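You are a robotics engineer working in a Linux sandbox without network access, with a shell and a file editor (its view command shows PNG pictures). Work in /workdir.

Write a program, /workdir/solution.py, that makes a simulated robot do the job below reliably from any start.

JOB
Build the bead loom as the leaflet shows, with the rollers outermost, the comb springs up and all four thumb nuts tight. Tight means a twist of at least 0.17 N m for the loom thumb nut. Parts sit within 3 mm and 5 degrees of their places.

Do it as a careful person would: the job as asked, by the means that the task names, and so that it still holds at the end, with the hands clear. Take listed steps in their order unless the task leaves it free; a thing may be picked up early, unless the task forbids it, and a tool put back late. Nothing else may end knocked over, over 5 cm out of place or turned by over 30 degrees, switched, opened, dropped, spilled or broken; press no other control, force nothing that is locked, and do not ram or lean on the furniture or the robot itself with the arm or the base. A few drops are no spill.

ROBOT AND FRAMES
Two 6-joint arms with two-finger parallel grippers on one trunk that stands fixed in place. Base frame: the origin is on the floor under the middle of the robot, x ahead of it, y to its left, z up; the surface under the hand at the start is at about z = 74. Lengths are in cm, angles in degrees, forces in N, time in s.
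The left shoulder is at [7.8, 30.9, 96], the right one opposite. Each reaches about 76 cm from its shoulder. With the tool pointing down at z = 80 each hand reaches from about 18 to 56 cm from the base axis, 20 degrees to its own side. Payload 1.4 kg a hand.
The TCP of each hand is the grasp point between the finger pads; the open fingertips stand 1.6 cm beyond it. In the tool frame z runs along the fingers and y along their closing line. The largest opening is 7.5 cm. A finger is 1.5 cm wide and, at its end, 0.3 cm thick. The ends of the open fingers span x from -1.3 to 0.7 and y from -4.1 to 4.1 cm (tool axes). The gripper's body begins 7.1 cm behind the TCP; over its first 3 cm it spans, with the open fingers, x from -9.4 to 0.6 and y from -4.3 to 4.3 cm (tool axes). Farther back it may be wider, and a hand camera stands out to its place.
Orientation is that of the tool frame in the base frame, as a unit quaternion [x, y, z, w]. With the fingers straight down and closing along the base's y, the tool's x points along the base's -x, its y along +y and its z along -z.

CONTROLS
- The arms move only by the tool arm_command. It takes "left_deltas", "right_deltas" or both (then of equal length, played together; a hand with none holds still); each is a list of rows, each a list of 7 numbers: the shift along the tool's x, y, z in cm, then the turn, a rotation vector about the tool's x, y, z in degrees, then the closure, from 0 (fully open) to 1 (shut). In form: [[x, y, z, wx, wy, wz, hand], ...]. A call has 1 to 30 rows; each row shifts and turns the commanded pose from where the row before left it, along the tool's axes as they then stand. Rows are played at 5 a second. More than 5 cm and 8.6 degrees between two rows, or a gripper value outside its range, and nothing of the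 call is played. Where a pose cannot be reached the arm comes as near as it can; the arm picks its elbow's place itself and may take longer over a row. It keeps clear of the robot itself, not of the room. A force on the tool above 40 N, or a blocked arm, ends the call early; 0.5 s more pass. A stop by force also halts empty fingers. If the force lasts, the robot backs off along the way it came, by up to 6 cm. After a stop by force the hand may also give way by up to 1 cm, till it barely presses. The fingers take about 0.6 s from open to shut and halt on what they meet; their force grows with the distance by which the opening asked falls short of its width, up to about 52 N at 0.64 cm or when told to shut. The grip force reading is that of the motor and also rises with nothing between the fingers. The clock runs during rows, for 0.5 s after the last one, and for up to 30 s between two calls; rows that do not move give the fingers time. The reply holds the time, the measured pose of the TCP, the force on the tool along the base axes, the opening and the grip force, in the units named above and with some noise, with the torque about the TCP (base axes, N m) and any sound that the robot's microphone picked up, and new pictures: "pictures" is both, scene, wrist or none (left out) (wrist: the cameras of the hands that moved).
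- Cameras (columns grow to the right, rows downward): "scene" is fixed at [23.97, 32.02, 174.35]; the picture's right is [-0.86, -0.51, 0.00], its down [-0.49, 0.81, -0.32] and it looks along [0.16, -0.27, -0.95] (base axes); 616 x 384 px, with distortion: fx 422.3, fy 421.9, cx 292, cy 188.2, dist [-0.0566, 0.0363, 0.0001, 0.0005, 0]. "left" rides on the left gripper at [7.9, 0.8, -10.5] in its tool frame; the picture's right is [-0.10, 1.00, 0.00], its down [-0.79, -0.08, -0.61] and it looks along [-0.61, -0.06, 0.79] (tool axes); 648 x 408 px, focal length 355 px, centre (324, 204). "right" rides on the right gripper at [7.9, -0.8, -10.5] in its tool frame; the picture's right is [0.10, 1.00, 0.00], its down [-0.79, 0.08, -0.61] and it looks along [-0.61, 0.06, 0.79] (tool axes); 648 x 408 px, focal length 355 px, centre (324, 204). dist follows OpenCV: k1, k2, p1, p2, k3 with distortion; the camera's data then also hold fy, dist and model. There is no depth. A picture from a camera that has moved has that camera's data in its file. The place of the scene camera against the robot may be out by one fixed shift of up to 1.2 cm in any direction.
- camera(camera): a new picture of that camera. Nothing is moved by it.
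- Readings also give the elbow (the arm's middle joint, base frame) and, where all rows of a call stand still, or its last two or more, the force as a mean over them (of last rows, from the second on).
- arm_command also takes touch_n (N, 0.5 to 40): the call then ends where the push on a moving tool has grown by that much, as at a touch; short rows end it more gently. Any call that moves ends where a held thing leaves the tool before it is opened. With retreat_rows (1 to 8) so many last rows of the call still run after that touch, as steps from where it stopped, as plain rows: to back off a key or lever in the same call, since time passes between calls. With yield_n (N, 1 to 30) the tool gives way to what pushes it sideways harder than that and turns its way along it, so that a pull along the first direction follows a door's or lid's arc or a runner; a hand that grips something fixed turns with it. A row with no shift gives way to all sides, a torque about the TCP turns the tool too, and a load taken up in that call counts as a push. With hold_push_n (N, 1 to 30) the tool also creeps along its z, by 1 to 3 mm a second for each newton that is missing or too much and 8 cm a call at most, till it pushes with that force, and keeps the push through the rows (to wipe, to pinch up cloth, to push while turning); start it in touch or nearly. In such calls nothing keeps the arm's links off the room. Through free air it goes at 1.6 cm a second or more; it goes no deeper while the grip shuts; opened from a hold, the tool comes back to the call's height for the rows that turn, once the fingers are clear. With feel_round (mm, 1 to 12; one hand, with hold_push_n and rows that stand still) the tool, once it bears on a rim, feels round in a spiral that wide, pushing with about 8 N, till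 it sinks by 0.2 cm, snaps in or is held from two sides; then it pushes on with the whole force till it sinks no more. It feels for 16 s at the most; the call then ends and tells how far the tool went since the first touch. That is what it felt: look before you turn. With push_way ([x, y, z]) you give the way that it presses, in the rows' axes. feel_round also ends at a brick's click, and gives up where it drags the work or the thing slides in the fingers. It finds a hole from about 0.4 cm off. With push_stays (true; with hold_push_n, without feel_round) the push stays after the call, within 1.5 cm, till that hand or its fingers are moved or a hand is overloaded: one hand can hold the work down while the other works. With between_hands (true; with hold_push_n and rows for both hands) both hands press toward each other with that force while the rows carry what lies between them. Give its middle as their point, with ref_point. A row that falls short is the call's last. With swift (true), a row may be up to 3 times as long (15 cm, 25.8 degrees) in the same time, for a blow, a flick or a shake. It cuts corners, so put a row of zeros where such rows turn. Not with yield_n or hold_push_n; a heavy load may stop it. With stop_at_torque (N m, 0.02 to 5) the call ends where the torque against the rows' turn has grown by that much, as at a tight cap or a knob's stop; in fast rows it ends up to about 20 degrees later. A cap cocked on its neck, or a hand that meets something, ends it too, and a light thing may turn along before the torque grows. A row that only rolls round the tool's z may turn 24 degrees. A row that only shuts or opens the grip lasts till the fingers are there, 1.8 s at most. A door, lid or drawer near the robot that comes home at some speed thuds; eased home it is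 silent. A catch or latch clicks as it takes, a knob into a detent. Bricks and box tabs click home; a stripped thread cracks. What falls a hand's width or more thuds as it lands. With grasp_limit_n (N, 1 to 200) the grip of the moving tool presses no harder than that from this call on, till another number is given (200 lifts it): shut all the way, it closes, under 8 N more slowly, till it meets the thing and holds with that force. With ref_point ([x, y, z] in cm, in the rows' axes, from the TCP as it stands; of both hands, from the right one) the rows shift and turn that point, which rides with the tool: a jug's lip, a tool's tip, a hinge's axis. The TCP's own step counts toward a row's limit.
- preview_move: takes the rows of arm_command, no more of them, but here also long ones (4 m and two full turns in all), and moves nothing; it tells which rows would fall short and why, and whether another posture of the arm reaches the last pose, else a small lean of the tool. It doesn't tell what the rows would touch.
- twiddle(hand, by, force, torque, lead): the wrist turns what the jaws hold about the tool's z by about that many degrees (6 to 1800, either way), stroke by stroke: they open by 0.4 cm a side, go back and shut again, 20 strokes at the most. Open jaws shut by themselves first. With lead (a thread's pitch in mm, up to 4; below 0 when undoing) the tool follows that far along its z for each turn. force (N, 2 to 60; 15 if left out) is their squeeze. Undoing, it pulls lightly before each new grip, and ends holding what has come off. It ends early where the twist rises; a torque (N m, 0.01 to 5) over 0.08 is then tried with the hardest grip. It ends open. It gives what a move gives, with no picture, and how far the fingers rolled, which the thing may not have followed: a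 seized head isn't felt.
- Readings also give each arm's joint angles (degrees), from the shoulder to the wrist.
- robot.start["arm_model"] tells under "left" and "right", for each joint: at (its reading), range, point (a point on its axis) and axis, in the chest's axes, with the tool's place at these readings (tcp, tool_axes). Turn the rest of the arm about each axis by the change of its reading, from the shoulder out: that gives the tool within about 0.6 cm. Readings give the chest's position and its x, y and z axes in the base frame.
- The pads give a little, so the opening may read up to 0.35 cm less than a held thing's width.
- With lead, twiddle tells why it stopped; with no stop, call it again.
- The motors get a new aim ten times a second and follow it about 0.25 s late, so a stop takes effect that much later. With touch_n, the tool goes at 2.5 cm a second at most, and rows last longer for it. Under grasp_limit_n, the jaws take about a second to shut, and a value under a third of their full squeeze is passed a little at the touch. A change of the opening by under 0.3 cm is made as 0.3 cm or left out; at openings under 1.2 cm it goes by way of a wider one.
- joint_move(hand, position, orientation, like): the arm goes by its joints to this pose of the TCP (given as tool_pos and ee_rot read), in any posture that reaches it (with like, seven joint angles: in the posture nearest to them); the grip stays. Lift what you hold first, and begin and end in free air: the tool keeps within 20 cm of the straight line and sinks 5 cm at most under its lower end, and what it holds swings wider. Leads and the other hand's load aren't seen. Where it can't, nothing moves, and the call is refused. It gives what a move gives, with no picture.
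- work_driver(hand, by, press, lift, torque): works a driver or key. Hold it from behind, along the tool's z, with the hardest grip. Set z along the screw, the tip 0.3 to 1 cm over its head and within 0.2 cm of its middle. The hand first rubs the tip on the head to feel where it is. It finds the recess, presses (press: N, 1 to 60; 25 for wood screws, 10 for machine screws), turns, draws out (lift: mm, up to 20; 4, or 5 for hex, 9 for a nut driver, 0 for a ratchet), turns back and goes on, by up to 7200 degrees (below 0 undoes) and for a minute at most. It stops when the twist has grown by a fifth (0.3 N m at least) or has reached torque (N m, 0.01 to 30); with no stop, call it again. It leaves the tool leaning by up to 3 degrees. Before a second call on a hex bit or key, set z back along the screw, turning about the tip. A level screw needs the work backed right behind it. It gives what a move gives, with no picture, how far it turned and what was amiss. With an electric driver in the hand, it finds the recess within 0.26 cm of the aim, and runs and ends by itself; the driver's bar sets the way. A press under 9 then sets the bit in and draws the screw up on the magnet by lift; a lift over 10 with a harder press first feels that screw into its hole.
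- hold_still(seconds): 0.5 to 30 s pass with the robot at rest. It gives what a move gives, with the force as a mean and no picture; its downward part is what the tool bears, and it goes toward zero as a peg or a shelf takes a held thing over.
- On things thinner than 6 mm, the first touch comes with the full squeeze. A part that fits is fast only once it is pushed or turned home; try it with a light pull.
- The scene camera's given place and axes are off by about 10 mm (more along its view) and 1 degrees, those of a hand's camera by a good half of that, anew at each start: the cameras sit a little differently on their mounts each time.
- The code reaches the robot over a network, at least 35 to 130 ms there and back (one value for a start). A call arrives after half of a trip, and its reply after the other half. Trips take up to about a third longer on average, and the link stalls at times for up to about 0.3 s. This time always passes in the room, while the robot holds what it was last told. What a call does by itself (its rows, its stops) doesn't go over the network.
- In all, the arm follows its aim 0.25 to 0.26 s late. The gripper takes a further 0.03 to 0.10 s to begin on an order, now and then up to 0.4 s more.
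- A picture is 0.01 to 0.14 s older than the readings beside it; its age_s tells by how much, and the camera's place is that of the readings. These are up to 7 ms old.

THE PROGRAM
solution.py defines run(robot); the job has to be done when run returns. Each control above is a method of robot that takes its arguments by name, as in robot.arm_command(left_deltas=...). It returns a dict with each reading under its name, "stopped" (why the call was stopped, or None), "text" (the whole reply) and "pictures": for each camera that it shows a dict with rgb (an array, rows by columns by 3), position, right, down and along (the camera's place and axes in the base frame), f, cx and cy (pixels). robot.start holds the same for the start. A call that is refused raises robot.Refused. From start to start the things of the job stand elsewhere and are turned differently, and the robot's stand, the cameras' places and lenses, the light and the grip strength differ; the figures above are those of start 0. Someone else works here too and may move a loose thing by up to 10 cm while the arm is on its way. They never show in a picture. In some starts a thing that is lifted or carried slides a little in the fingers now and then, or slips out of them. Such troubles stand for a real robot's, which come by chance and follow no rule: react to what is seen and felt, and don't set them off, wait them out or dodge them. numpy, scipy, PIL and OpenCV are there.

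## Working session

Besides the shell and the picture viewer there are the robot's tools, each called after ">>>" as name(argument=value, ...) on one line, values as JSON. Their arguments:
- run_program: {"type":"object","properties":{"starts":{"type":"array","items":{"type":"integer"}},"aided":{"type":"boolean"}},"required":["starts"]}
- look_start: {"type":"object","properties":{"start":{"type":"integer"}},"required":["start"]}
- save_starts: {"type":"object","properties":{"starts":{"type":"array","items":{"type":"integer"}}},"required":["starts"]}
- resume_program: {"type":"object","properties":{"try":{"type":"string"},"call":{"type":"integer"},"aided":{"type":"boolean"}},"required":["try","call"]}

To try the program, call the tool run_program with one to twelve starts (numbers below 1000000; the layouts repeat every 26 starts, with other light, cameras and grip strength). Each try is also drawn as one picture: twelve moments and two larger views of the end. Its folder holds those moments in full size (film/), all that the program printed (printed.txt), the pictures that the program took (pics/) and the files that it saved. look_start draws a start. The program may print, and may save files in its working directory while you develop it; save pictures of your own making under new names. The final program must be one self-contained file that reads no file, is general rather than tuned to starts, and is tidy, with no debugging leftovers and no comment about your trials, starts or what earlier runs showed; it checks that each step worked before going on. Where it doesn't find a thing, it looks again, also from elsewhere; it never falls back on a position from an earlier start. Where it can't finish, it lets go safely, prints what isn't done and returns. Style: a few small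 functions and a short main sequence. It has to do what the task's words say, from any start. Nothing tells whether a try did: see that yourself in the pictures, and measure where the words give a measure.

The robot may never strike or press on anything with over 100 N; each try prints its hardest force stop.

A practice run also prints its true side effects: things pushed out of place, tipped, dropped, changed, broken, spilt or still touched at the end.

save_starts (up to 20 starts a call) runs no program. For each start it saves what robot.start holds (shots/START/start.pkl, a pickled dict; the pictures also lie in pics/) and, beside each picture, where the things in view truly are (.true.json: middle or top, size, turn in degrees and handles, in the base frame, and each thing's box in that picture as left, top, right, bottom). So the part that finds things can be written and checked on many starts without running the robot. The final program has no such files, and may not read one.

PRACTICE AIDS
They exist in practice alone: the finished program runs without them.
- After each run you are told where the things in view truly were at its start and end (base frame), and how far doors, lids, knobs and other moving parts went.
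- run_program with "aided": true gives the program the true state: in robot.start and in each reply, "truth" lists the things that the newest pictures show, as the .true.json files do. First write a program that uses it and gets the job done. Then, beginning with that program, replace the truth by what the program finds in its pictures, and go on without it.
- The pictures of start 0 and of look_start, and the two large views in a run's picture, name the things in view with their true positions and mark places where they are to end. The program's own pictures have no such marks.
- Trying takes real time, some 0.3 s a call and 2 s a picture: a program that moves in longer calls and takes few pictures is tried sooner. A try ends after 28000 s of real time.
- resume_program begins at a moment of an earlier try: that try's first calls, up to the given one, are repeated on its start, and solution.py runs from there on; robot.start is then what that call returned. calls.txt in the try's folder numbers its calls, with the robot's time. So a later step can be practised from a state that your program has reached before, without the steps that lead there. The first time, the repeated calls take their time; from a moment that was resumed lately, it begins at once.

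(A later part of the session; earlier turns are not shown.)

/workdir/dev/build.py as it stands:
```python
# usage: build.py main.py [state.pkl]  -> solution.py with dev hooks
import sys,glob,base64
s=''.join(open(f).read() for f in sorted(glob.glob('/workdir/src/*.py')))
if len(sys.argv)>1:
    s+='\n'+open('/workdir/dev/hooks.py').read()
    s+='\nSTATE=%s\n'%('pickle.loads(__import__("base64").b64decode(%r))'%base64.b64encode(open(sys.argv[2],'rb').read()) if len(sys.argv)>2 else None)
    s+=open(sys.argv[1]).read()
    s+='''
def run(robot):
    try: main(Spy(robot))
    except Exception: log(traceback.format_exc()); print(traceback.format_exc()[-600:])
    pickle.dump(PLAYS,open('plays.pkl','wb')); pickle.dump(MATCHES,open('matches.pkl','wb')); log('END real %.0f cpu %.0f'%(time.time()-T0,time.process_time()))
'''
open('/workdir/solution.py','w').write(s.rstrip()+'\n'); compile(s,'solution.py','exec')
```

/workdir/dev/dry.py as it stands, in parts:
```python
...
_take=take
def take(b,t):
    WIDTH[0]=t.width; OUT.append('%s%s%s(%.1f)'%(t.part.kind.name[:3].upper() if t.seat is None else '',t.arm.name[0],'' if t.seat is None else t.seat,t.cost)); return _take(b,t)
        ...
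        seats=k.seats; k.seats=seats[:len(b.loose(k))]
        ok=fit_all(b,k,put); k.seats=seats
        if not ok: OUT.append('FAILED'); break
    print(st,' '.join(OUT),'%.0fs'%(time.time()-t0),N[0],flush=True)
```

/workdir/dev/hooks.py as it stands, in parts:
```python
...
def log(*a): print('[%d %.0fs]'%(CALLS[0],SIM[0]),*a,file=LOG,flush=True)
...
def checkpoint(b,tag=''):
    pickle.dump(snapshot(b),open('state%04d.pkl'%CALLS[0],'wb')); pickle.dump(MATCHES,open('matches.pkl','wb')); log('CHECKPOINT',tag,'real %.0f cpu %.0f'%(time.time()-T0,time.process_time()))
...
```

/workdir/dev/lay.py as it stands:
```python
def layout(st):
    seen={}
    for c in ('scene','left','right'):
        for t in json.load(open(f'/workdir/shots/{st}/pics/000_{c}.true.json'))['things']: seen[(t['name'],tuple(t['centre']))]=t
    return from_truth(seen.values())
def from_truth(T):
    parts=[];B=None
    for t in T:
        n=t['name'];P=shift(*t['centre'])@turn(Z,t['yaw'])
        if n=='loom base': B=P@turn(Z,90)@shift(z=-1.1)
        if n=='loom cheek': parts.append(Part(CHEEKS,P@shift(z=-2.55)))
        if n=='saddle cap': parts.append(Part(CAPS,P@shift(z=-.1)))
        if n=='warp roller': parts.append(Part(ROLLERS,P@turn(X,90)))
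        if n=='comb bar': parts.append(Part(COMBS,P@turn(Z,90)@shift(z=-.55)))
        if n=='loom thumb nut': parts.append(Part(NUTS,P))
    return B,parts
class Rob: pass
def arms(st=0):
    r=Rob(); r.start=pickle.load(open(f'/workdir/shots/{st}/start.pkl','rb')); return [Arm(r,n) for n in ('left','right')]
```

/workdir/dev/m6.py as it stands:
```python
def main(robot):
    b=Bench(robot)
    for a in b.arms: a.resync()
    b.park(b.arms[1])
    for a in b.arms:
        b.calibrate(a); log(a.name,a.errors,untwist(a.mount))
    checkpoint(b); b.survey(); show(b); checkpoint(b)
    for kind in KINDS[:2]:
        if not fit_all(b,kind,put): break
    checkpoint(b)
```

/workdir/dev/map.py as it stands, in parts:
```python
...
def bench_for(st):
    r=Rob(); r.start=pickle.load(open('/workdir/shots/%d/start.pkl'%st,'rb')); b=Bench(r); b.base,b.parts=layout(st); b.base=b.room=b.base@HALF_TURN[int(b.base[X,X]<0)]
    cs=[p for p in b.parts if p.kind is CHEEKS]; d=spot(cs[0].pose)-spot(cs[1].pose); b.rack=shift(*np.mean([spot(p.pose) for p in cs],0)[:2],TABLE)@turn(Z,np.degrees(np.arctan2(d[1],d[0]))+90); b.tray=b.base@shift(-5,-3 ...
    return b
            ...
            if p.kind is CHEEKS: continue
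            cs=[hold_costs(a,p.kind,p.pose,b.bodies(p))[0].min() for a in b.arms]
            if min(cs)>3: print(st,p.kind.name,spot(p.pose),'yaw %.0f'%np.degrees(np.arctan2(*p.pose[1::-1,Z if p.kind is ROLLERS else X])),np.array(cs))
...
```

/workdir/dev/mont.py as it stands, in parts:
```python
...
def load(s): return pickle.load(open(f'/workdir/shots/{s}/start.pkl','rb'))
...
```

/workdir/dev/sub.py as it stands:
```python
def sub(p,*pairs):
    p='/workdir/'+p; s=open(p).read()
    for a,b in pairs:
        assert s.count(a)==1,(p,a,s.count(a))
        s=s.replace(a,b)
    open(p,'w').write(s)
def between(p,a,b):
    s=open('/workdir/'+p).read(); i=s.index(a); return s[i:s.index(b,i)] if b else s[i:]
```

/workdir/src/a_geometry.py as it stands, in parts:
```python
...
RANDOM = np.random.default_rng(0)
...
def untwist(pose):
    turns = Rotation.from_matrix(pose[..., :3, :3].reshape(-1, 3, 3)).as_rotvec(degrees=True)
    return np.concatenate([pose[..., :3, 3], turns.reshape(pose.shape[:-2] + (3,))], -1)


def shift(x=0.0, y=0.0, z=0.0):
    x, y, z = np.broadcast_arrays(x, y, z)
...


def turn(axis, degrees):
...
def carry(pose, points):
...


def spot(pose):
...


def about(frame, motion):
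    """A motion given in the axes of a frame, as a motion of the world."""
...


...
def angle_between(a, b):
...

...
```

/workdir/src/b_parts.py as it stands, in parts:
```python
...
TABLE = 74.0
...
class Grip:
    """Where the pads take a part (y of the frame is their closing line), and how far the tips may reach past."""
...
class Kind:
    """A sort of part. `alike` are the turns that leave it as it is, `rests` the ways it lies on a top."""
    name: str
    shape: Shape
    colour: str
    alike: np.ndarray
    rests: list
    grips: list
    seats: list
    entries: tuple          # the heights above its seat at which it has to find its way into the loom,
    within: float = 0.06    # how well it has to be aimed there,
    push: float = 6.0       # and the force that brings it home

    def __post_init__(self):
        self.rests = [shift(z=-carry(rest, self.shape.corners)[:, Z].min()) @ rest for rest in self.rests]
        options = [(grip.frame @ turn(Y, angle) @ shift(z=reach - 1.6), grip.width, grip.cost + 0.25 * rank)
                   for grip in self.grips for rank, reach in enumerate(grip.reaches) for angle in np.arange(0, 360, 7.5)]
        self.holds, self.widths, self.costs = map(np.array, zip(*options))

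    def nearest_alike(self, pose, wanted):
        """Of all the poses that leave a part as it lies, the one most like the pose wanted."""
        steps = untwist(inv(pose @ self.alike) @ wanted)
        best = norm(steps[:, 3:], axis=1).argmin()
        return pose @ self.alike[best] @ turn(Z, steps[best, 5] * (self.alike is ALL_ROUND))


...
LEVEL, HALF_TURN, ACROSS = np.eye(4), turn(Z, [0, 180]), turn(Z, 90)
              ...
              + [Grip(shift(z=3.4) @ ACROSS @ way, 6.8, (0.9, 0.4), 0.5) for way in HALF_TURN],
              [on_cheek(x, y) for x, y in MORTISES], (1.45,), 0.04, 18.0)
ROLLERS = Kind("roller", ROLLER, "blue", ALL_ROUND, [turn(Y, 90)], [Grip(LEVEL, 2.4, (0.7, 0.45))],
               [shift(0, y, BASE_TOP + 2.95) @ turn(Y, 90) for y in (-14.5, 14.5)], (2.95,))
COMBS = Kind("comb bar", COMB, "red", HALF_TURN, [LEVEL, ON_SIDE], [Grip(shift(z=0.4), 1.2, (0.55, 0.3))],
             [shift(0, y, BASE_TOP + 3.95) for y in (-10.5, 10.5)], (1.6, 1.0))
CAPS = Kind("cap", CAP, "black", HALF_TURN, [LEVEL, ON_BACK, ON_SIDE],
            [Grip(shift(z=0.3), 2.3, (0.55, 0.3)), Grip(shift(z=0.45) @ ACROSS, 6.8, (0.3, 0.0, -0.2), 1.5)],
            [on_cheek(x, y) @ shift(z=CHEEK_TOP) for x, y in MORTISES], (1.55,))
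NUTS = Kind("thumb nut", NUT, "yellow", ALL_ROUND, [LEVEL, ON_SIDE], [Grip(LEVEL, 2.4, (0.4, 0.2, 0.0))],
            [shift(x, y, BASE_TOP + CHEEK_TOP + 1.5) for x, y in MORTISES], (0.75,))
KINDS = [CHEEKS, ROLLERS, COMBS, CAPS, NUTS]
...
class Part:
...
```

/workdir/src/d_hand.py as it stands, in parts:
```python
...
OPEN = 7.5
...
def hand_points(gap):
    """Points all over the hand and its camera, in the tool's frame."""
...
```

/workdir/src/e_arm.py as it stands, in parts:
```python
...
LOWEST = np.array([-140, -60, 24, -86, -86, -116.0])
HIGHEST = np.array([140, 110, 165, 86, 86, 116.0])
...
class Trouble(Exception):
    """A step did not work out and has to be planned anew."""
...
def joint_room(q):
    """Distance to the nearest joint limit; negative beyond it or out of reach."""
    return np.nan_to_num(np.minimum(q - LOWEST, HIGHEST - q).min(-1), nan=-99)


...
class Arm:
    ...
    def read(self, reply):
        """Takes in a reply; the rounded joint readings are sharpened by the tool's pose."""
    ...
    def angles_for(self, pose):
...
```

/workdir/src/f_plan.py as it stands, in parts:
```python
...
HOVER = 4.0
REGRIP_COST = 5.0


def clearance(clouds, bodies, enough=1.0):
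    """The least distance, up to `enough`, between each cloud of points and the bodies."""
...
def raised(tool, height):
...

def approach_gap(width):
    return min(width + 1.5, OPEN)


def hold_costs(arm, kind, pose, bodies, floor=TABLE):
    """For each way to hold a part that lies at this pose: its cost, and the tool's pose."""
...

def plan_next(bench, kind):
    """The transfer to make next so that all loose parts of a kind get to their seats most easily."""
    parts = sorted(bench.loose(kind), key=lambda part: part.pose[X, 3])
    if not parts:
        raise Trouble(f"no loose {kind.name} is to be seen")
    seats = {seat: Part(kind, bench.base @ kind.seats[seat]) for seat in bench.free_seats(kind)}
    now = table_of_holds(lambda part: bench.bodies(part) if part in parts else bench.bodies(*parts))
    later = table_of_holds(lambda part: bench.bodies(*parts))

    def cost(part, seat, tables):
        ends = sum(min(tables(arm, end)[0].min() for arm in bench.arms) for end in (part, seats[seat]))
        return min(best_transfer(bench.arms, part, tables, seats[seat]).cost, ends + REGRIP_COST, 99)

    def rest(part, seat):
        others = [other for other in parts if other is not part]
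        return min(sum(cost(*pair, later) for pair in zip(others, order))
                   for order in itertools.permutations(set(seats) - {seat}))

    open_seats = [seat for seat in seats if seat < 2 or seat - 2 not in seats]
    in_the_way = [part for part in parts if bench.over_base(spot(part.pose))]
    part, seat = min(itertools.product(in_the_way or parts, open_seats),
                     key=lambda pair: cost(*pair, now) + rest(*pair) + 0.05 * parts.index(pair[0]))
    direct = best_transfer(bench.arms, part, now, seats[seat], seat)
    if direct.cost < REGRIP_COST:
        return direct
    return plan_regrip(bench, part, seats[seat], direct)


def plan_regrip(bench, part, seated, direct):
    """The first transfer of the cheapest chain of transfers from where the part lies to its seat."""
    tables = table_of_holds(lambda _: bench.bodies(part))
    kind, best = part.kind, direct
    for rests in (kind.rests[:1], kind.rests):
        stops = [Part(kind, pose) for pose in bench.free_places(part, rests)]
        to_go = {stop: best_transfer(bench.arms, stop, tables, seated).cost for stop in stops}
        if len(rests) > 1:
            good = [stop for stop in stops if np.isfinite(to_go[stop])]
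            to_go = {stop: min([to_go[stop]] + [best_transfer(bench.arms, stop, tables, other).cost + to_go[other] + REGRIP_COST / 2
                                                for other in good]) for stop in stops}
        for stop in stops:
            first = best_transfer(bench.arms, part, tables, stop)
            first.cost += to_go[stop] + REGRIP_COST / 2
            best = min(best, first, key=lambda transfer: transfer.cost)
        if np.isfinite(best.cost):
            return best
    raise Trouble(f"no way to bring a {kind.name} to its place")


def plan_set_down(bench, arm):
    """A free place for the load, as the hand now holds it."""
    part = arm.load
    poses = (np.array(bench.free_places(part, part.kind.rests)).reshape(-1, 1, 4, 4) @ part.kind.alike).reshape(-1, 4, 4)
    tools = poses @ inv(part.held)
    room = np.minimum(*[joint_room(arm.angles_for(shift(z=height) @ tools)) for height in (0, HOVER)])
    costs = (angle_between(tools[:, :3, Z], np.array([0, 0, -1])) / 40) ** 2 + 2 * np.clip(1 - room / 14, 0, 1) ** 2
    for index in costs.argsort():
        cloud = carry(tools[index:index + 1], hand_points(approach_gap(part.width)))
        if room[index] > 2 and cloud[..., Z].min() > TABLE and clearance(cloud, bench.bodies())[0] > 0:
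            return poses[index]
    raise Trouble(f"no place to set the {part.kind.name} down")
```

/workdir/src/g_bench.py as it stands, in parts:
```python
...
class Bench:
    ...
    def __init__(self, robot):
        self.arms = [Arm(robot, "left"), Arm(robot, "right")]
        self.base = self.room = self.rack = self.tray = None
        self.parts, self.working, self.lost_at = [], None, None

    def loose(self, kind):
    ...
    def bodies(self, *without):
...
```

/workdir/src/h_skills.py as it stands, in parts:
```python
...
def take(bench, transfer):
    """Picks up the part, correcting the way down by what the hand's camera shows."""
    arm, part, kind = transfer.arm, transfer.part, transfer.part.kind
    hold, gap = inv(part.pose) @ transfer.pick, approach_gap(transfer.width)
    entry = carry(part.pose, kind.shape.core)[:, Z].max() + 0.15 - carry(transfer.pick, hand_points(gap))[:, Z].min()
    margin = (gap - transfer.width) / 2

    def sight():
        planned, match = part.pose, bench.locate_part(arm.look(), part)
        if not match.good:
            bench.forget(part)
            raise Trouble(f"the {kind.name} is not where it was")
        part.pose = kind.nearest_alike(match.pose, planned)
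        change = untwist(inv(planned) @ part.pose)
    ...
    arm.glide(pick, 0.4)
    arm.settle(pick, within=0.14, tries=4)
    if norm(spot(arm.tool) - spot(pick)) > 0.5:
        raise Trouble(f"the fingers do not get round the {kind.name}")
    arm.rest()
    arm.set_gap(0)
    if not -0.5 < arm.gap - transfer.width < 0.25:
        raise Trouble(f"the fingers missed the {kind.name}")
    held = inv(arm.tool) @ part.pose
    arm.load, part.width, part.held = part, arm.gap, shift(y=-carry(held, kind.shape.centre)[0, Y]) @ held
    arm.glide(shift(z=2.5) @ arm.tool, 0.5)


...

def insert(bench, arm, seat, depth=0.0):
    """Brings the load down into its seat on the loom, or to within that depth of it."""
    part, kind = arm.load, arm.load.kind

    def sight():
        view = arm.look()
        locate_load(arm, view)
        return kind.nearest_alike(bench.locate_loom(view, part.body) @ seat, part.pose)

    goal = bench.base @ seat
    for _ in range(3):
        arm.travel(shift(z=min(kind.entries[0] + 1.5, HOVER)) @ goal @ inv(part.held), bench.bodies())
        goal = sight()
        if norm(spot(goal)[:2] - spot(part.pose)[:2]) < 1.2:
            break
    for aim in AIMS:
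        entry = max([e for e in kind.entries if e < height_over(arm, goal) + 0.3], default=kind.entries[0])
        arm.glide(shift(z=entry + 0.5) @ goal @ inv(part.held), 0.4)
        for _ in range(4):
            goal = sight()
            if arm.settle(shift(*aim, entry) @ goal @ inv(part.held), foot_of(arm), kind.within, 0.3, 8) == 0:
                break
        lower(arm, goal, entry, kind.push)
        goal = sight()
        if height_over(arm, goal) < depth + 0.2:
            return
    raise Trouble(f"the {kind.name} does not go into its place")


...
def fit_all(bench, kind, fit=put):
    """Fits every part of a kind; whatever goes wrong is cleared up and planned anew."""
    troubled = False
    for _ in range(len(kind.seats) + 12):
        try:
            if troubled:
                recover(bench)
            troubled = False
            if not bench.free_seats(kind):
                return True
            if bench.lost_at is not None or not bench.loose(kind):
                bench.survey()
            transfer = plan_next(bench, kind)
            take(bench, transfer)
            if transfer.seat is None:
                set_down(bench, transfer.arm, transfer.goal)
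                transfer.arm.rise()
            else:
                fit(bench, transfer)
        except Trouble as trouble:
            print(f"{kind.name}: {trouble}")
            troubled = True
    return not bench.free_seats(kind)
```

View /workdir/view/a.png

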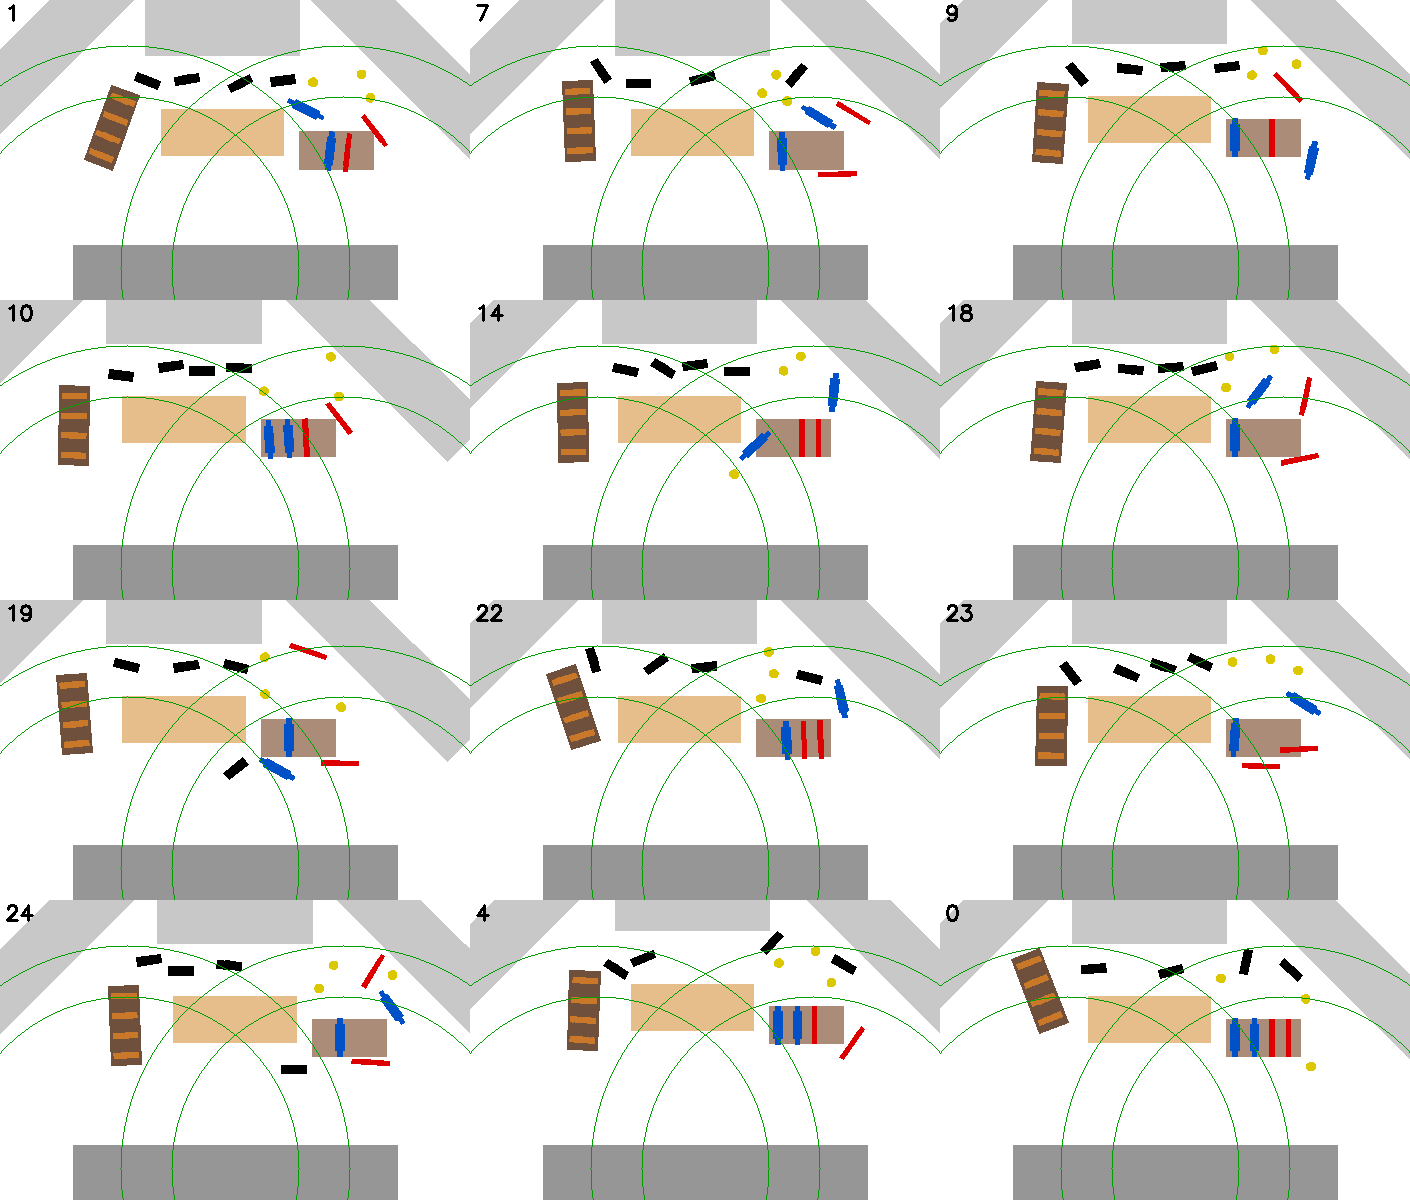

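```bash
cd /workdir && python3 - <<'E'
import json
for st in (23,14,7):
    seen={}
    for c in ('scene','left','right'):
        for t in json.load(open(f'/workdir/shots/{st}/pics/000_{c}.true.json'))['things']: seen[(t['name'],tuple(t['centre']))]=t
    print(st,sorted({k[0] for k in seen}))
E
python3 - <<'E'
import cv2,numpy as np
ims=[]
for st in (1,7,10,14,18,23,24,19):
    im=cv2.imread(f'/workdir/shots/{st}/pics/000_right.png')[::-1,::-1].copy(); cv2.putText(im,str(st),(10,30),0,1,(255,255,255),2); ims.append(cv2.resize(im,None,fx=.7,fy=.7,interpolation=cv2.INTER_AREA))
ims.append(ims[0]*0)
cv2.imwrite('/workdir/view/a.png',np.vstack([np.hstack(ims[i:i+3]) for i in (0,3,6)]))
E
```

```text
23 ['comb bar', 'loom base', 'loom cheek', 'loom thumb nut', 'saddle cap', 'warp roller']
14 ['comb bar', 'loom base', 'loom cheek', 'loom thumb nut', 'saddle cap', 'warp roller']
7 ['comb bar', 'loom base', 'loom cheek', 'loom thumb nut', 'saddle cap', 'warp roller']
```

View /workdir/view/a.png

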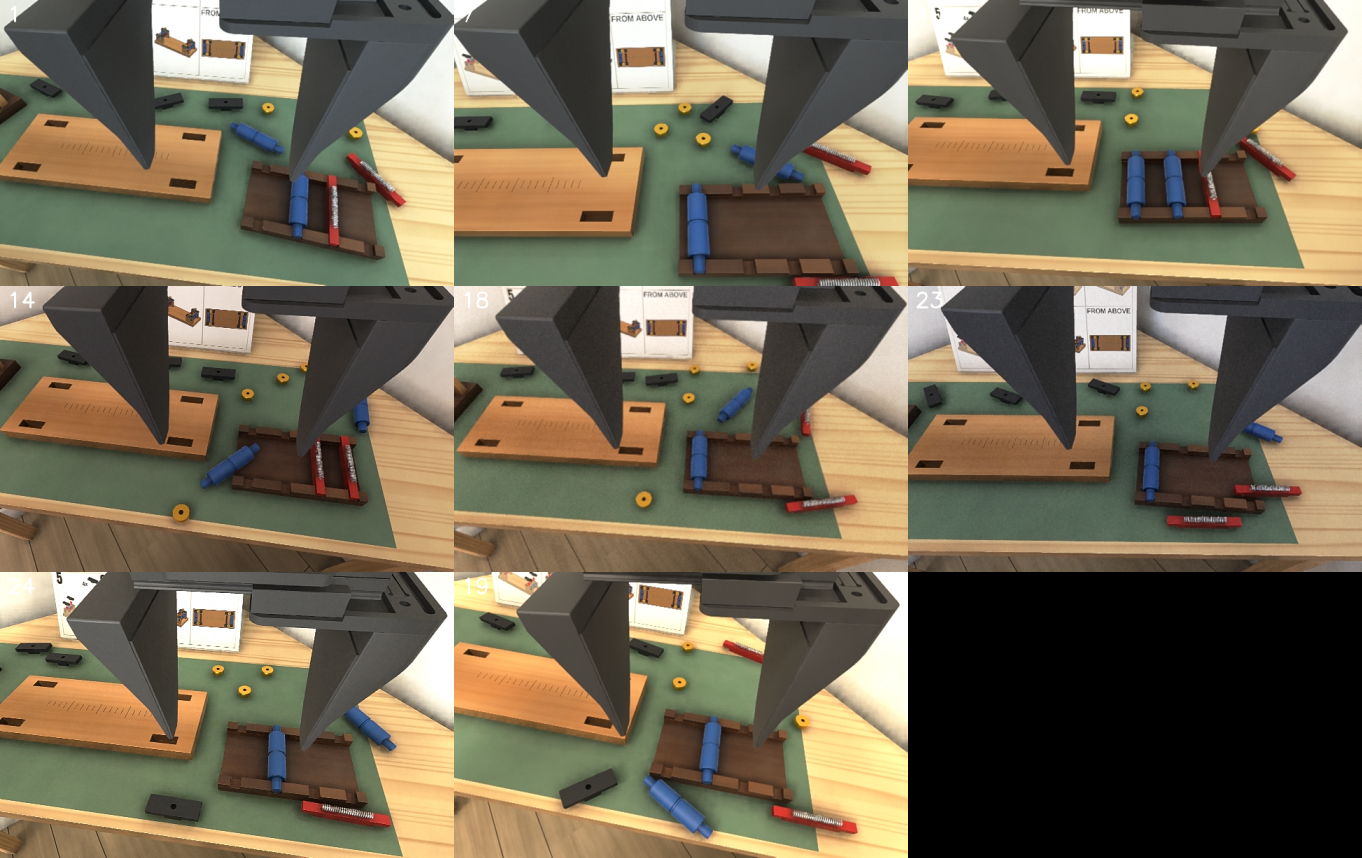

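```bash
cd /workdir && cat > /tmp/t.py <<'E'
exec(open('/workdir/dev/map.py').read().split("if __name__")[0])
for st in (9,22,4,0):
    b=bench_for(st)
    for k in KINDS[:3]:
        b.parts=[p for p in b.parts if p.kind is not k]+[Part(k,b.base@s,i) for i,s in enumerate(k.seats)]
    print(st,untwist(b.base))
    for i,s in enumerate(CAPS.seats):
        for a in b.arms:
            c,t=hold_costs(a,CAPS,b.base@s,b.bodies()); ok=np.isfinite(c)
            if ok.any(): print('  seat',i,a.name,[(w,int((ok&(CAPS.widths==w)).sum()),c[CAPS.widths==w].min().round(1)) for w in (2.3,6.8)])
    for p in b.loose(CAPS):
        for a in b.arms:
            c,t=hold_costs(a,CAPS,p.pose,b.bodies(p)); ok=np.isfinite(c)
            if ok.any(): print('  cap',spot(p.pose),a.name,[(w,int((ok&(CAPS.widths==w)).sum()),c[CAPS.widths==w].min().round(1)) for w in (2.3,6.8)])
E
python3 /tmp/t.py
```

```text
9 [47.3  7.1 74.   0.   0.   0. ]
  seat 0 left [(2.3, 6, np.float64(0.9)), (6.8, 15, np.float64(1.3))]
  seat 0 right [(2.3, 28, np.float64(0.3)), (6.8, 21, np.float64(0.3))]
  seat 1 left [(2.3, 32, np.float64(0.0)), (6.8, 24, np.float64(0.0))]
  seat 2 left [(2.3, 12, np.float64(0.1)), (6.8, 21, np.float64(0.3))]
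  seat 2 right [(2.3, 29, np.float64(0.3)), (6.8, 27, np.float64(0.0))]
  seat 3 left [(2.3, 32, np.float64(0.0)), (6.8, 30, np.float64(0.0))]
  seat 3 right [(2.3, 4, np.float64(1.6)), (6.8, 6, np.float64(2.5))]
  cap [59.9 27.2 74.6] left [(2.3, 3, np.float64(0.6)), (6.8, 12, np.float64(0.3))]
  cap [61.3 12.6 74.6] left [(2.3, 0, np.float64(inf)), (6.8, 9, np.float64(0.6))]
  cap [ 62.  -14.4  74.6] right [(2.3, 0, np.float64(inf)), (6.8, 12, np.float64(0.6))]
22 [47.3  7.1 74.   0.   0.   0. ]
  seat 0 left [(2.3, 6, np.float64(0.9)), (6.8, 15, np.float64(1.3))]
  seat 0 right [(2.3, 28, np.float64(0.3)), (6.8, 21, np.float64(0.3))]
  seat 1 left [(2.3, 32, np.float64(0.0)), (6.8, 24, np.float64(0.0))]
  seat 2 left [(2.3, 12, np.float64(0.1)), (6.8, 21, np.float64(0.3))]
  seat 2 right [(2.3, 29, np.float64(0.3)), (6.8, 27, np.float64(0.0))]
  seat 3 left [(2.3, 32, np.float64(0.0)), (6.8, 30, np.float64(0.0))]
  seat 3 right [(2.3, 4, np.float64(1.6)), (6.8, 6, np.float64(2.5))]
  cap [63.9 31.1 74.6] left [(2.3, 5, np.float64(0.6)), (6.8, 0, np.float64(inf))]
  cap [62.7 13.7 74.6] left [(2.3, 2, np.float64(0.6)), (6.8, 3, np.float64(0.9))]
  cap [ 59.  -29.1  74.6] right [(2.3, 4, np.float64(0.1)), (6.8, 15, np.float64(0.3))]
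4 [50.8  3.5 74.   0.   0.   0. ]
  seat 0 left [(2.3, 0, np.float64(inf)), (6.8, 9, np.float64(1.8))]
  seat 0 right [(2.3, 24, np.float64(0.2)), (6.8, 18, np.float64(0.7))]
  seat 1 left [(2.3, 30, np.float64(0.1)), (6.8, 21, np.float64(0.3))]
  seat 2 left [(2.3, 8, np.float64(0.6)), (6.8, 15, np.float64(1.1))]
  seat 2 right [(2.3, 32, np.float64(0.3)), (6.8, 27, np.float64(0.0))]
  seat 3 left [(2.3, 32, np.float64(0.0)), (6.8, 27, np.float64(0.0))]
  seat 3 right [(2.3, 4, np.float64(1.6)), (6.8, 9, np.float64(2.2))]
  cap [61.3 24.6 74.6] left [(2.3, 1, np.float64(1.3)), (6.8, 9, np.float64(0.3))]
  cap [64.3 17.2 74.6] left [(2.3, 0, np.float64(inf)), (6.8, 4, np.float64(0.8))]
  cap [ 68.6 -18.6  74.6] right [(2.3, 0, np.float64(inf)), (6.8, 3, np.float64(1.3))]
  cap [ 62.6 -38.6  74.6] right [(2.3, 0, np.float64(inf)), (6.8, 5, np.float64(0.9))]
0 [47.3  7.1 74.   0.   0.   0. ]
  seat 0 left [(2.3, 6, np.float64(0.9)), (6.8, 15, np.float64(1.3))]
  seat 0 right [(2.3, 28, np.float64(0.3)), (6.8, 21, np.float64(0.3))]
  seat 1 left [(2.3, 32, np.float64(0.0)), (6.8, 24, np.float64(0.0))]
  seat 2 left [(2.3, 12, np.float64(0.1)), (6.8, 21, np.float64(0.3))]
  seat 2 right [(2.3, 29, np.float64(0.3)), (6.8, 27, np.float64(0.0))]
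  seat 3 left [(2.3, 32, np.float64(0.0)), (6.8, 30, np.float64(0.0))]
  seat 3 right [(2.3, 4, np.float64(1.6)), (6.8, 6, np.float64(2.5))]
  cap [61.5 22.6 74.6] left [(2.3, 0, np.float64(inf)), (6.8, 4, np.float64(0.6))]
  cap [60.7  1.1 74.6] left [(2.3, 1, np.float64(1.5)), (6.8, 0, np.float64(inf))]
  cap [ 63.3 -19.7  74.6] right [(2.3, 3, np.float64(0.6)), (6.8, 0, np.float64(inf))]
  cap [ 61.1 -32.2  74.6] right [(2.3, 5, np.float64(0.3)), (6.8, 9, np.float64(0.6))]
```

```bash
cd /workdir && python3 - <<'E'
exec(open('dev/sub.py').read())
p='src/f_plan.py'
sub(p,(between(p,'def approach_gap(width):','def plan_next'),'''def approach_gap(width, margin=MARGIN):
    return np.minimum(width + 2 * margin, OPEN)


@dataclass
class Holds:
    """For each way to hold a part: its cost, the tool's pose, the gap on the way in, and the part's pose in the hand."""
    costs: np.ndarray
    tools: np.ndarray
    gaps: np.ndarray
    held: np.ndarray

    def improve(self, other, extra):
        better = other.costs + extra < self.costs
        self.costs[better] = other.costs[better] + extra
        self.tools[better], self.gaps[better], self.held[better] = other.tools[better], other.gaps[better], other.held[better]


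def posture_costs(arm, tools, least_room):
    """How awkward it is for the arm to come down to these poses."""
    lean = angle_between(tools[..., :3, Z], np.array([0, 0, -1]))
    usable = (lean < 66) & (abs(tools[..., Z, Y]) < 0.45)
    room = np.full(lean.shape, -99.0)
    room[usable] = np.minimum(*[joint_room(arm.angles_for(raised(tools[usable], h))) for h in (0, HOVER)])
    costs = (lean / 40) ** 2 + 2 * np.clip(1 - room / 14, 0, 1) ** 2 + 6 * tools[..., Z, Y] ** 2
    return np.where(room < least_room, np.inf, costs)


def holds_on(arm, part, bodies, least_room, margin=MARGIN, skew=0):
    """The holds of an arm on a part. With a skew the fingers come down askew, and turn the part as they shut."""
    kind = part.kind
    square = part.pose @ kind.alike[:, None] @ kind.holds
    tools = about(shift(*np.moveaxis(spot(square @ shift(z=1.1)), -1, 0)), turn(Z, skew)) @ square
    gaps = approach_gap(kind.widths, margin + abs(skew) / 30)
    floor = min(TABLE, carry(part.pose, kind.shape.corners)[:, Z].min())
    costs = posture_costs(arm, tools, least_room)
    costs[costs > np.sort(costs, 0)[:12][-1]] = np.inf
    for gap in set(gaps):
        chosen = np.isfinite(costs) & (gaps == gap)
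        if chosen.any():
            clouds = carry(tools[chosen], hand_points(gap))
            free = clearance(clouds, bodies + [part.body] * (skew != 0))
            above = clouds[..., Z].min(1) - floor
            tight = 3 * np.clip(1 - free / 0.6, 0, 1) ** 2 + np.clip(1 - above / 0.3, 0, 1)
            costs[chosen] += np.where((free > 0.05) & (above > 0.1), tight, np.inf)
    best = costs.argmin(0), np.arange(len(gaps))
    return Holds(costs[best], tools[best], gaps, inv(square[best]) @ part.pose)


def picks_of(arm, part, bodies):
    """The holds on a part that lies somewhere, with the ones that are harder to take where it lies awkwardly."""
    holds = holds_on(arm, part, bodies, 2.0)
    for extra, margin, skew in AWKWARD_PICKS:
        if (holds.costs + part.kind.costs).min() > extra + 0.5:
            holds.improve(holds_on(arm, part, bodies, 2.0, margin, skew), extra)
    return holds


@dataclass
class Transfer:
    """One pick and one put with the same hold. Without a seat, the part is only set down for a new hold."""
    arm: Arm
    part: Part
    width: float
    gap: float
    pick: np.ndarray    # the tool's pose at the part
    held: np.ndarray    # the part's pose in the hand
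    goal: np.ndarray    # the part's pose in the end
    seat: int
    cost: float


def best_transfer(bench, part, tables, place, seat=None):
    """The cheapest direct transfer between two places. After trouble, chance has a share in the choice."""
    options = []
    for arm in bench.arms:
        picks, puts = tables(arm, part), tables(arm, place)
        costs = picks.costs + puts.costs + part.kind.costs
        i = (costs + bench.troubles * RANDOM.uniform(0, 0.5, len(costs))).argmin()
        options.append(Transfer(arm, part, part.kind.widths[i], picks.gaps[i], picks.tools[i], picks.held[i],
                                puts.tools[i] @ picks.held[i], seat, costs[i] + bench.troubles * RANDOM.uniform(0, 0.7)))
    return min(options, key=lambda transfer: transfer.cost)


def table_of_holds(bench, bodies_for):
    """A function that gives an arm's holds on a part or at a place, and works each out only once."""
    @functools.cache
    def tables(arm, part):
        if part in bench.parts:
            return picks_of(arm, part, bodies_for(part))
        return holds_on(arm, part, bodies_for(part), 5.0)
    return tables


'''),
("REGRIP_COST = 5.0\n","""MARGIN = 0.75
REGRIP_COST = 5.0
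AWKWARD_PICKS = [(0.6, 0.35, 0), (2, MARGIN, 20), (2, MARGIN, -20), (3.5, MARGIN, 40), (3.5, MARGIN, -40)]   # cost, margin, skew
"""),
("table_of_holds(lambda part: bench.bodies(part) if","table_of_holds(bench, lambda part: bench.bodies(part) if"),
("table_of_holds(lambda part: bench.bodies(*parts))","table_of_holds(bench, lambda part: bench.bodies(*parts))"),
("table_of_holds(lambda _: bench.bodies(part))","table_of_holds(bench, lambda _: bench.bodies(part))"),
("tables(arm, end)[0].min()","tables(arm, end).costs.min()"),
(between(p,"    room = np.minimum(*[joint_room(arm.angles_for(shift(z=height)","    raise Trouble(f\"no place"),"""    costs = posture_costs(arm, tools, 2.0)
    for index in costs.argsort()[:np.isfinite(costs).sum()]:
        cloud = carry(tools[index:index + 1], hand_points(approach_gap(part.width)))
        if cloud[..., Z].min() > TABLE and clearance(cloud, bench.bodies())[0] > 0:
            return poses[index]
"""))
s=open(p).read().replace("best_transfer(bench.arms,","best_transfer(bench,"); open(p,'w').write(s)
sub('src/e_arm.py',("np.minimum(q - LOWEST, HIGHEST - q).min(-1), nan=-99)","np.minimum((q - LOWEST) / [1, 1, 2.5, 1, 1, 1], HIGHEST - q).min(-1), nan=-99)"),
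('''"""Distance to the nearest joint limit; negative beyond it or out of reach."""''','''"""Distance to the nearest joint limit, of which a straight elbow is the worst; negative beyond it or out of reach."""'''))
sub('src/g_bench.py',("self.parts, self.working, self.lost_at = [], None, None","self.parts, self.working, self.lost_at, self.troubles = [], None, None, 0"))
sub('src/b_parts.py',
("[Grip(LEVEL, 2.4, (0.7, 0.45))],","\n               [Grip(LEVEL, 2.4, (0.7, 0.45)), Grip(shift(z=2.3), 2.4, (0.55,), 0.8)],"),
("[Grip(shift(z=0.4), 1.2, (0.55, 0.3))],","\n             [Grip(shift(z=0.4), 1.2, (0.55, 0.3))] + [Grip(shift(x, 0, 0.4), 1.2, (0.4,), 0.3 * abs(x)) for x in (-4.2, -1.8, 1.8, 4.2)],"))
s=open('src/b_parts.py').read().replace(", \n",",\n"); open('src/b_parts.py','w').write(s)
sub('src/h_skills.py',
("""    hold, gap = inv(part.pose) @ transfer.pick, approach_gap(transfer.width)
""","""    hold, gap = inv(part.pose) @ transfer.pick, transfer.gap
"""),
("margin = (gap - transfer.width) / 2","margin = min((gap - transfer.width) / 2, MARGIN)"),
("held = inv(arm.tool) @ part.pose\n","held = inv(arm.tool) @ pick @ transfer.held\n"),
("""                fit(bench, transfer)
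""","""                fit(bench, transfer)
                bench.troubles = 0
"""),
("""            troubled = True
""","""            troubled, bench.troubles = True, bench.troubles + 1
"""))
sub('dev/dry.py',("        ok=fit_all(b,k,put)","        ok=fit_all(b,k,put)"),
("def take(b,t):","""import builtins
def print(*a,**k):
    if len(a)==1:
        OUT.append('[%s]'%a[0])
        if b.troubles>1: raise KeyError
    else: builtins.print(*a,**k)
_fa=fit_all
def fit_all(*a):
    try: return _fa(*a)
    except KeyError: return False
def take(b,t):
    sk=norm(untwist(inv(t.pick@t.held)@t.part.pose)[3:]); OUT.append('skew%.0f'%sk if sk>1 else 'tight' if t.gap-t.width<1 and t.width<6 else ''); OUT.append('E' if t.width>6 else '')"""),
("' '.join(OUT)","' '.join(o for o in OUT if o)"))
sub('dev/map.py',("hold_costs(a,p.kind,p.pose,b.bodies(p))[0].min()","picks_of(a,p,b.bodies(p)).costs.min()"))
E
cat > dev/dryall.sh <<'E'
cd /workdir; (python3 dev/dry.py 0 1 2 3 4 5 6 7 8 9 10 11 12 > /tmp/a.txt 2>&1 &  python3 dev/dry.py 13 14 15 16 17 18 19 20 21 22 23 24 25 > /tmp/b.txt 2>&1; wait); cat /tmp/a.txt /tmp/b.txt | sed 's/(3 known)//; s/(0\.[0-9])//g' | cut -c1-260
E
export OMP_NUM_THREADS=1 OPENBLAS_NUM_THREADS=1; time bash dev/dryall.sh
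```

```text
0 | l1 l3 E l0(2.3) E l2(1.1) | l1(2.0) r0 | r0 COMr(2.5) l1 | l1(3.5) r0(1.4) skew20 l3(3.8) r2(1.4) |  THUr(2.5) l1 r0(1.2) r2 18s 393
1 | l1 l3 E l0(2.3) l2 | r0 r1(1.8) | r0 COMr(3.8) l1 | l1 E r0(2.7) l2(2.8) l3 |  r0 r2 r1(3.4) 13s 368
2 | l1 l0(1.8) l3 l2(1.0) | r1 r0 | r1(1.2) r0 | l1 l3 r0 r2 |  l1 r0 r2 12s 342
3 | l0 l1 l2 l3 | l1 r0 | COMr(2.6) l1 r0 | l1 l3 tight r0(3.3) l2 |  r1(3.4) r0 r2 15s 373
4 | l1 l3 E l0(3.7) l2(1.4) | r0 r1(3.8) | COMr(2.8) l1 r0 | l1(2.7) E r0(4.0) E l3(4.3) E r2(5.0) |  r0(1.7) r2 THUr(5.2) l1 15s 397
5 | l1 l0 E l2 l3 | l1 r0 | skew20 l1(4.0) r0 | l1 l3 r0(3.0) l2 |  l1(2.3) r0 r2 14s 346
6 | l1 l0(1.9) l3 l2 | r0 r1(1.8) | r1(2.6) r0 | r0 E r2(3.4) l1(1.8) l3(1.5) |  l1 r0 r2(1.0) 12s 343
7 | l0(1.9) l2 l1 l3 | r0 r1(1.8) | COMr(3.8) l1 r0 | l1 l3(2.9) r0(1.0) l2(1.0) |  r0 r2 r1(3.4) 13s 366
8 | l0 l1 l2 l3 | r0 r1(1.0) | r0 r1(1.4) | r0 l1 r2 l3 |  r0 r2 r1(2.0) 15s 347
9 | l1 l3 E l0(2.3) l2 | r0 l1(2.0) | COMr(2.5) l1 r0 | l1(2.0) E l3(3.6) E r0(3.1) skew40 l2(6.4) |  THUr(5.9) l1 r0(2.2) r2 17s 397
10 | l1 l3 E l0(1.2) l2 | l1 r0 | r0 COMr(3.8) l1 | E l1(2.7) E l0(3.2) skew20 r2(5.4) E l3(3.1) |  l1(2.7) r0(5.4) r2 14s 372
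11 | l1 l3 E l0(2.3) l2 | l1(2.0) r0 | r0 COMr(3.4) l1 | l1 l3(1.8) r0(2.4) E l2(3.9) |  l1 r0(1.6) r2 10s 367
12 | E l0(2.3) l2 l1 l3 | l1 r0 | r0 r1(2.3) | l1(1.1) l3(1.3) r0(1.7) r2(1.7) |  r0 r2 r1(3.4) 10s 340
13 | l1 l3 E l0(1.2) l2 | tight l1(1.1) r0(1.6) | r0 COMr(2.5) l1 | l1 l3(1.6) E r0(4.1) l2 |  l1(3.7) r0(1.7) r2 11s 368
14 | l1 l3 E l0(2.3) l2 | l1(3.6) r0(1.2) | r0 COMr(2.5) l1 | skew20 r0(4.4) E l1(2.9) E l2(4.5) E l3(5.1) |  l1 r0(1.7) r2(1.0) 12s 370
15 | l1 l0 l3 l2 | r0 l1 | r0 COMr(3.1) l1 | l1 skew20 l0(5.0) l3(2.3) l2(2.2) |  l1(3.6) r0 r2 11s 363
16 | l1 l0 l2 l3 | l1 r0 | COMr(3.1) l1 r0 | l1 l3 r0(1.7) r2 |  l1(1.5) r0(1.0) r2 13s 367
17 | l1 l0 l3 l2 | r0(1.0) l1 | l1(1.9) r0(3.4) | E l0(2.7) E l1(2.6) E r2(3.4) l3(1.7) |  l1(1.2) r0(1.7) r2(1.0) 10s 345
18 | l1 l3 E l0(2.3) l2 | l1(2.0) r0 | COMr(3.1) l1 r0 | E l1(3.1) E r0(3.6) E l3(5.3) E l2(3.3) |  r0(2.2) r2 THUr(4.8) l1 17s 398
19 | l1 l3 E l0(1.2) l2 | l1 r0 | r0(1.2) skew40 COMr(8.5) l1 | l1 E l3(3.3) skew20 r0(5.1) E l2(3.1) |  l1(2.4) r0(2.3) r2 11s 368
20 | l0 l1 l2 l3 | r0 l1 | r0 r1(3.1) | l1 l0(2.3) l3 E r2(3.8) |  l1(2.6) r0 r2 13s 346
21 | l0 l1 l2 l3 | r0 r1(2.1) | r0 r1(3.8) | r0(1.0) l1 l3 E r2(2.7) |  l1 r0 r2 12s 345
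22 | l1 l3 E l0(2.3) l2 | r0 ROLr(3.2) l1 | r0 COMr(2.5) l1 | skew40 r0(6.9) r2(1.7) l1(2.1) l3(1.4) |  r0(1.2) r2 THUr(4.8) l1 18s 414
23 | E l0(2.3) l1 l2 l3 | l1(1.9) r0 | l1(2.1) r0(1.3) | l1(2.1) skew20 l3(4.0) E l0(3.9) r2(3.2) |  THUr(4.5) l1 r0(1.7) r2(1.6) 16s 367
24 | l1 l3 E l0(4.0) l2(1.3) | r0 r1(1.7) | tight r0(2.3) r1(2.1) | r0 E l1(3.1) E l2(4.6) E l3(3.2) |  r1(3.4) r0(1.2) r2 9s 348
25 | l1 l3 E l0(1.2) l2 | l1 r0 | COMr(3.3) l1 r0 | E l1(2.7) l0(3.2) E l3(3.2) skew20 r2(4.2) |  l1 r0(3.4) r2(1.0) 9s 370
real	2m57.416s
user	5m20.394s
sys	0m14.831s
```

```bash
cd /workdir && python3 - <<'E'
exec(open('dev/sub.py').read())
sub('src/b_parts.py',
("""    within: float = 0.06    # how well it has to be aimed there,
    push: float = 6.0       # and the force that brings it home
""","""    drop: float             # the height from which it may be let go,
    within: float = 0.06    # how well it has to be aimed,
    push: float = 6.0       # and the force that brings it home
"""),("into the loom,\n","into the loom,\n"),
("(1.45,), 0.04, 18.0)","(1.45,), 0.2, 0.04, 18.0)"),("(2.95,))","(2.95,), 0.5)"),("(1.6, 1.0))","(1.6, 1.0), 0.4)"),("(1.55,))","(1.55,), 0.45)"),("(0.75,))","(0.75,), 0.55)"))
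sub('src/h_skills.py',("def insert(bench, arm, seat, depth=0.0):\n    \"\"\"Brings the load down into its seat on the loom, or to within that depth of it.\"\"\"","def insert(bench, arm, seat):\n    \"\"\"Brings the load down into its seat on the loom.\"\"\""),
("< depth + 0.2:","< kind.drop:"))
E
cat >> dev/hooks.py <<'E'
TROUBLES=[0,4]
_rec=recover
def recover(b):
    TROUBLES[0]+=1; checkpoint(b,'trouble')
    if TROUBLES[0]>=TROUBLES[1]: raise SystemError('too many troubles')
    return _rec(b)
def print(*a): log('PRINT',*a)
E
sed -i 's/KINDS\[:2\]/KINDS[:4]/' dev/m6.py; sed -i "s/; print(traceback.format_exc()\[-600:\])//" dev/build.py; python3 dev/build.py dev/m6.py
```

```text
(no output)
```

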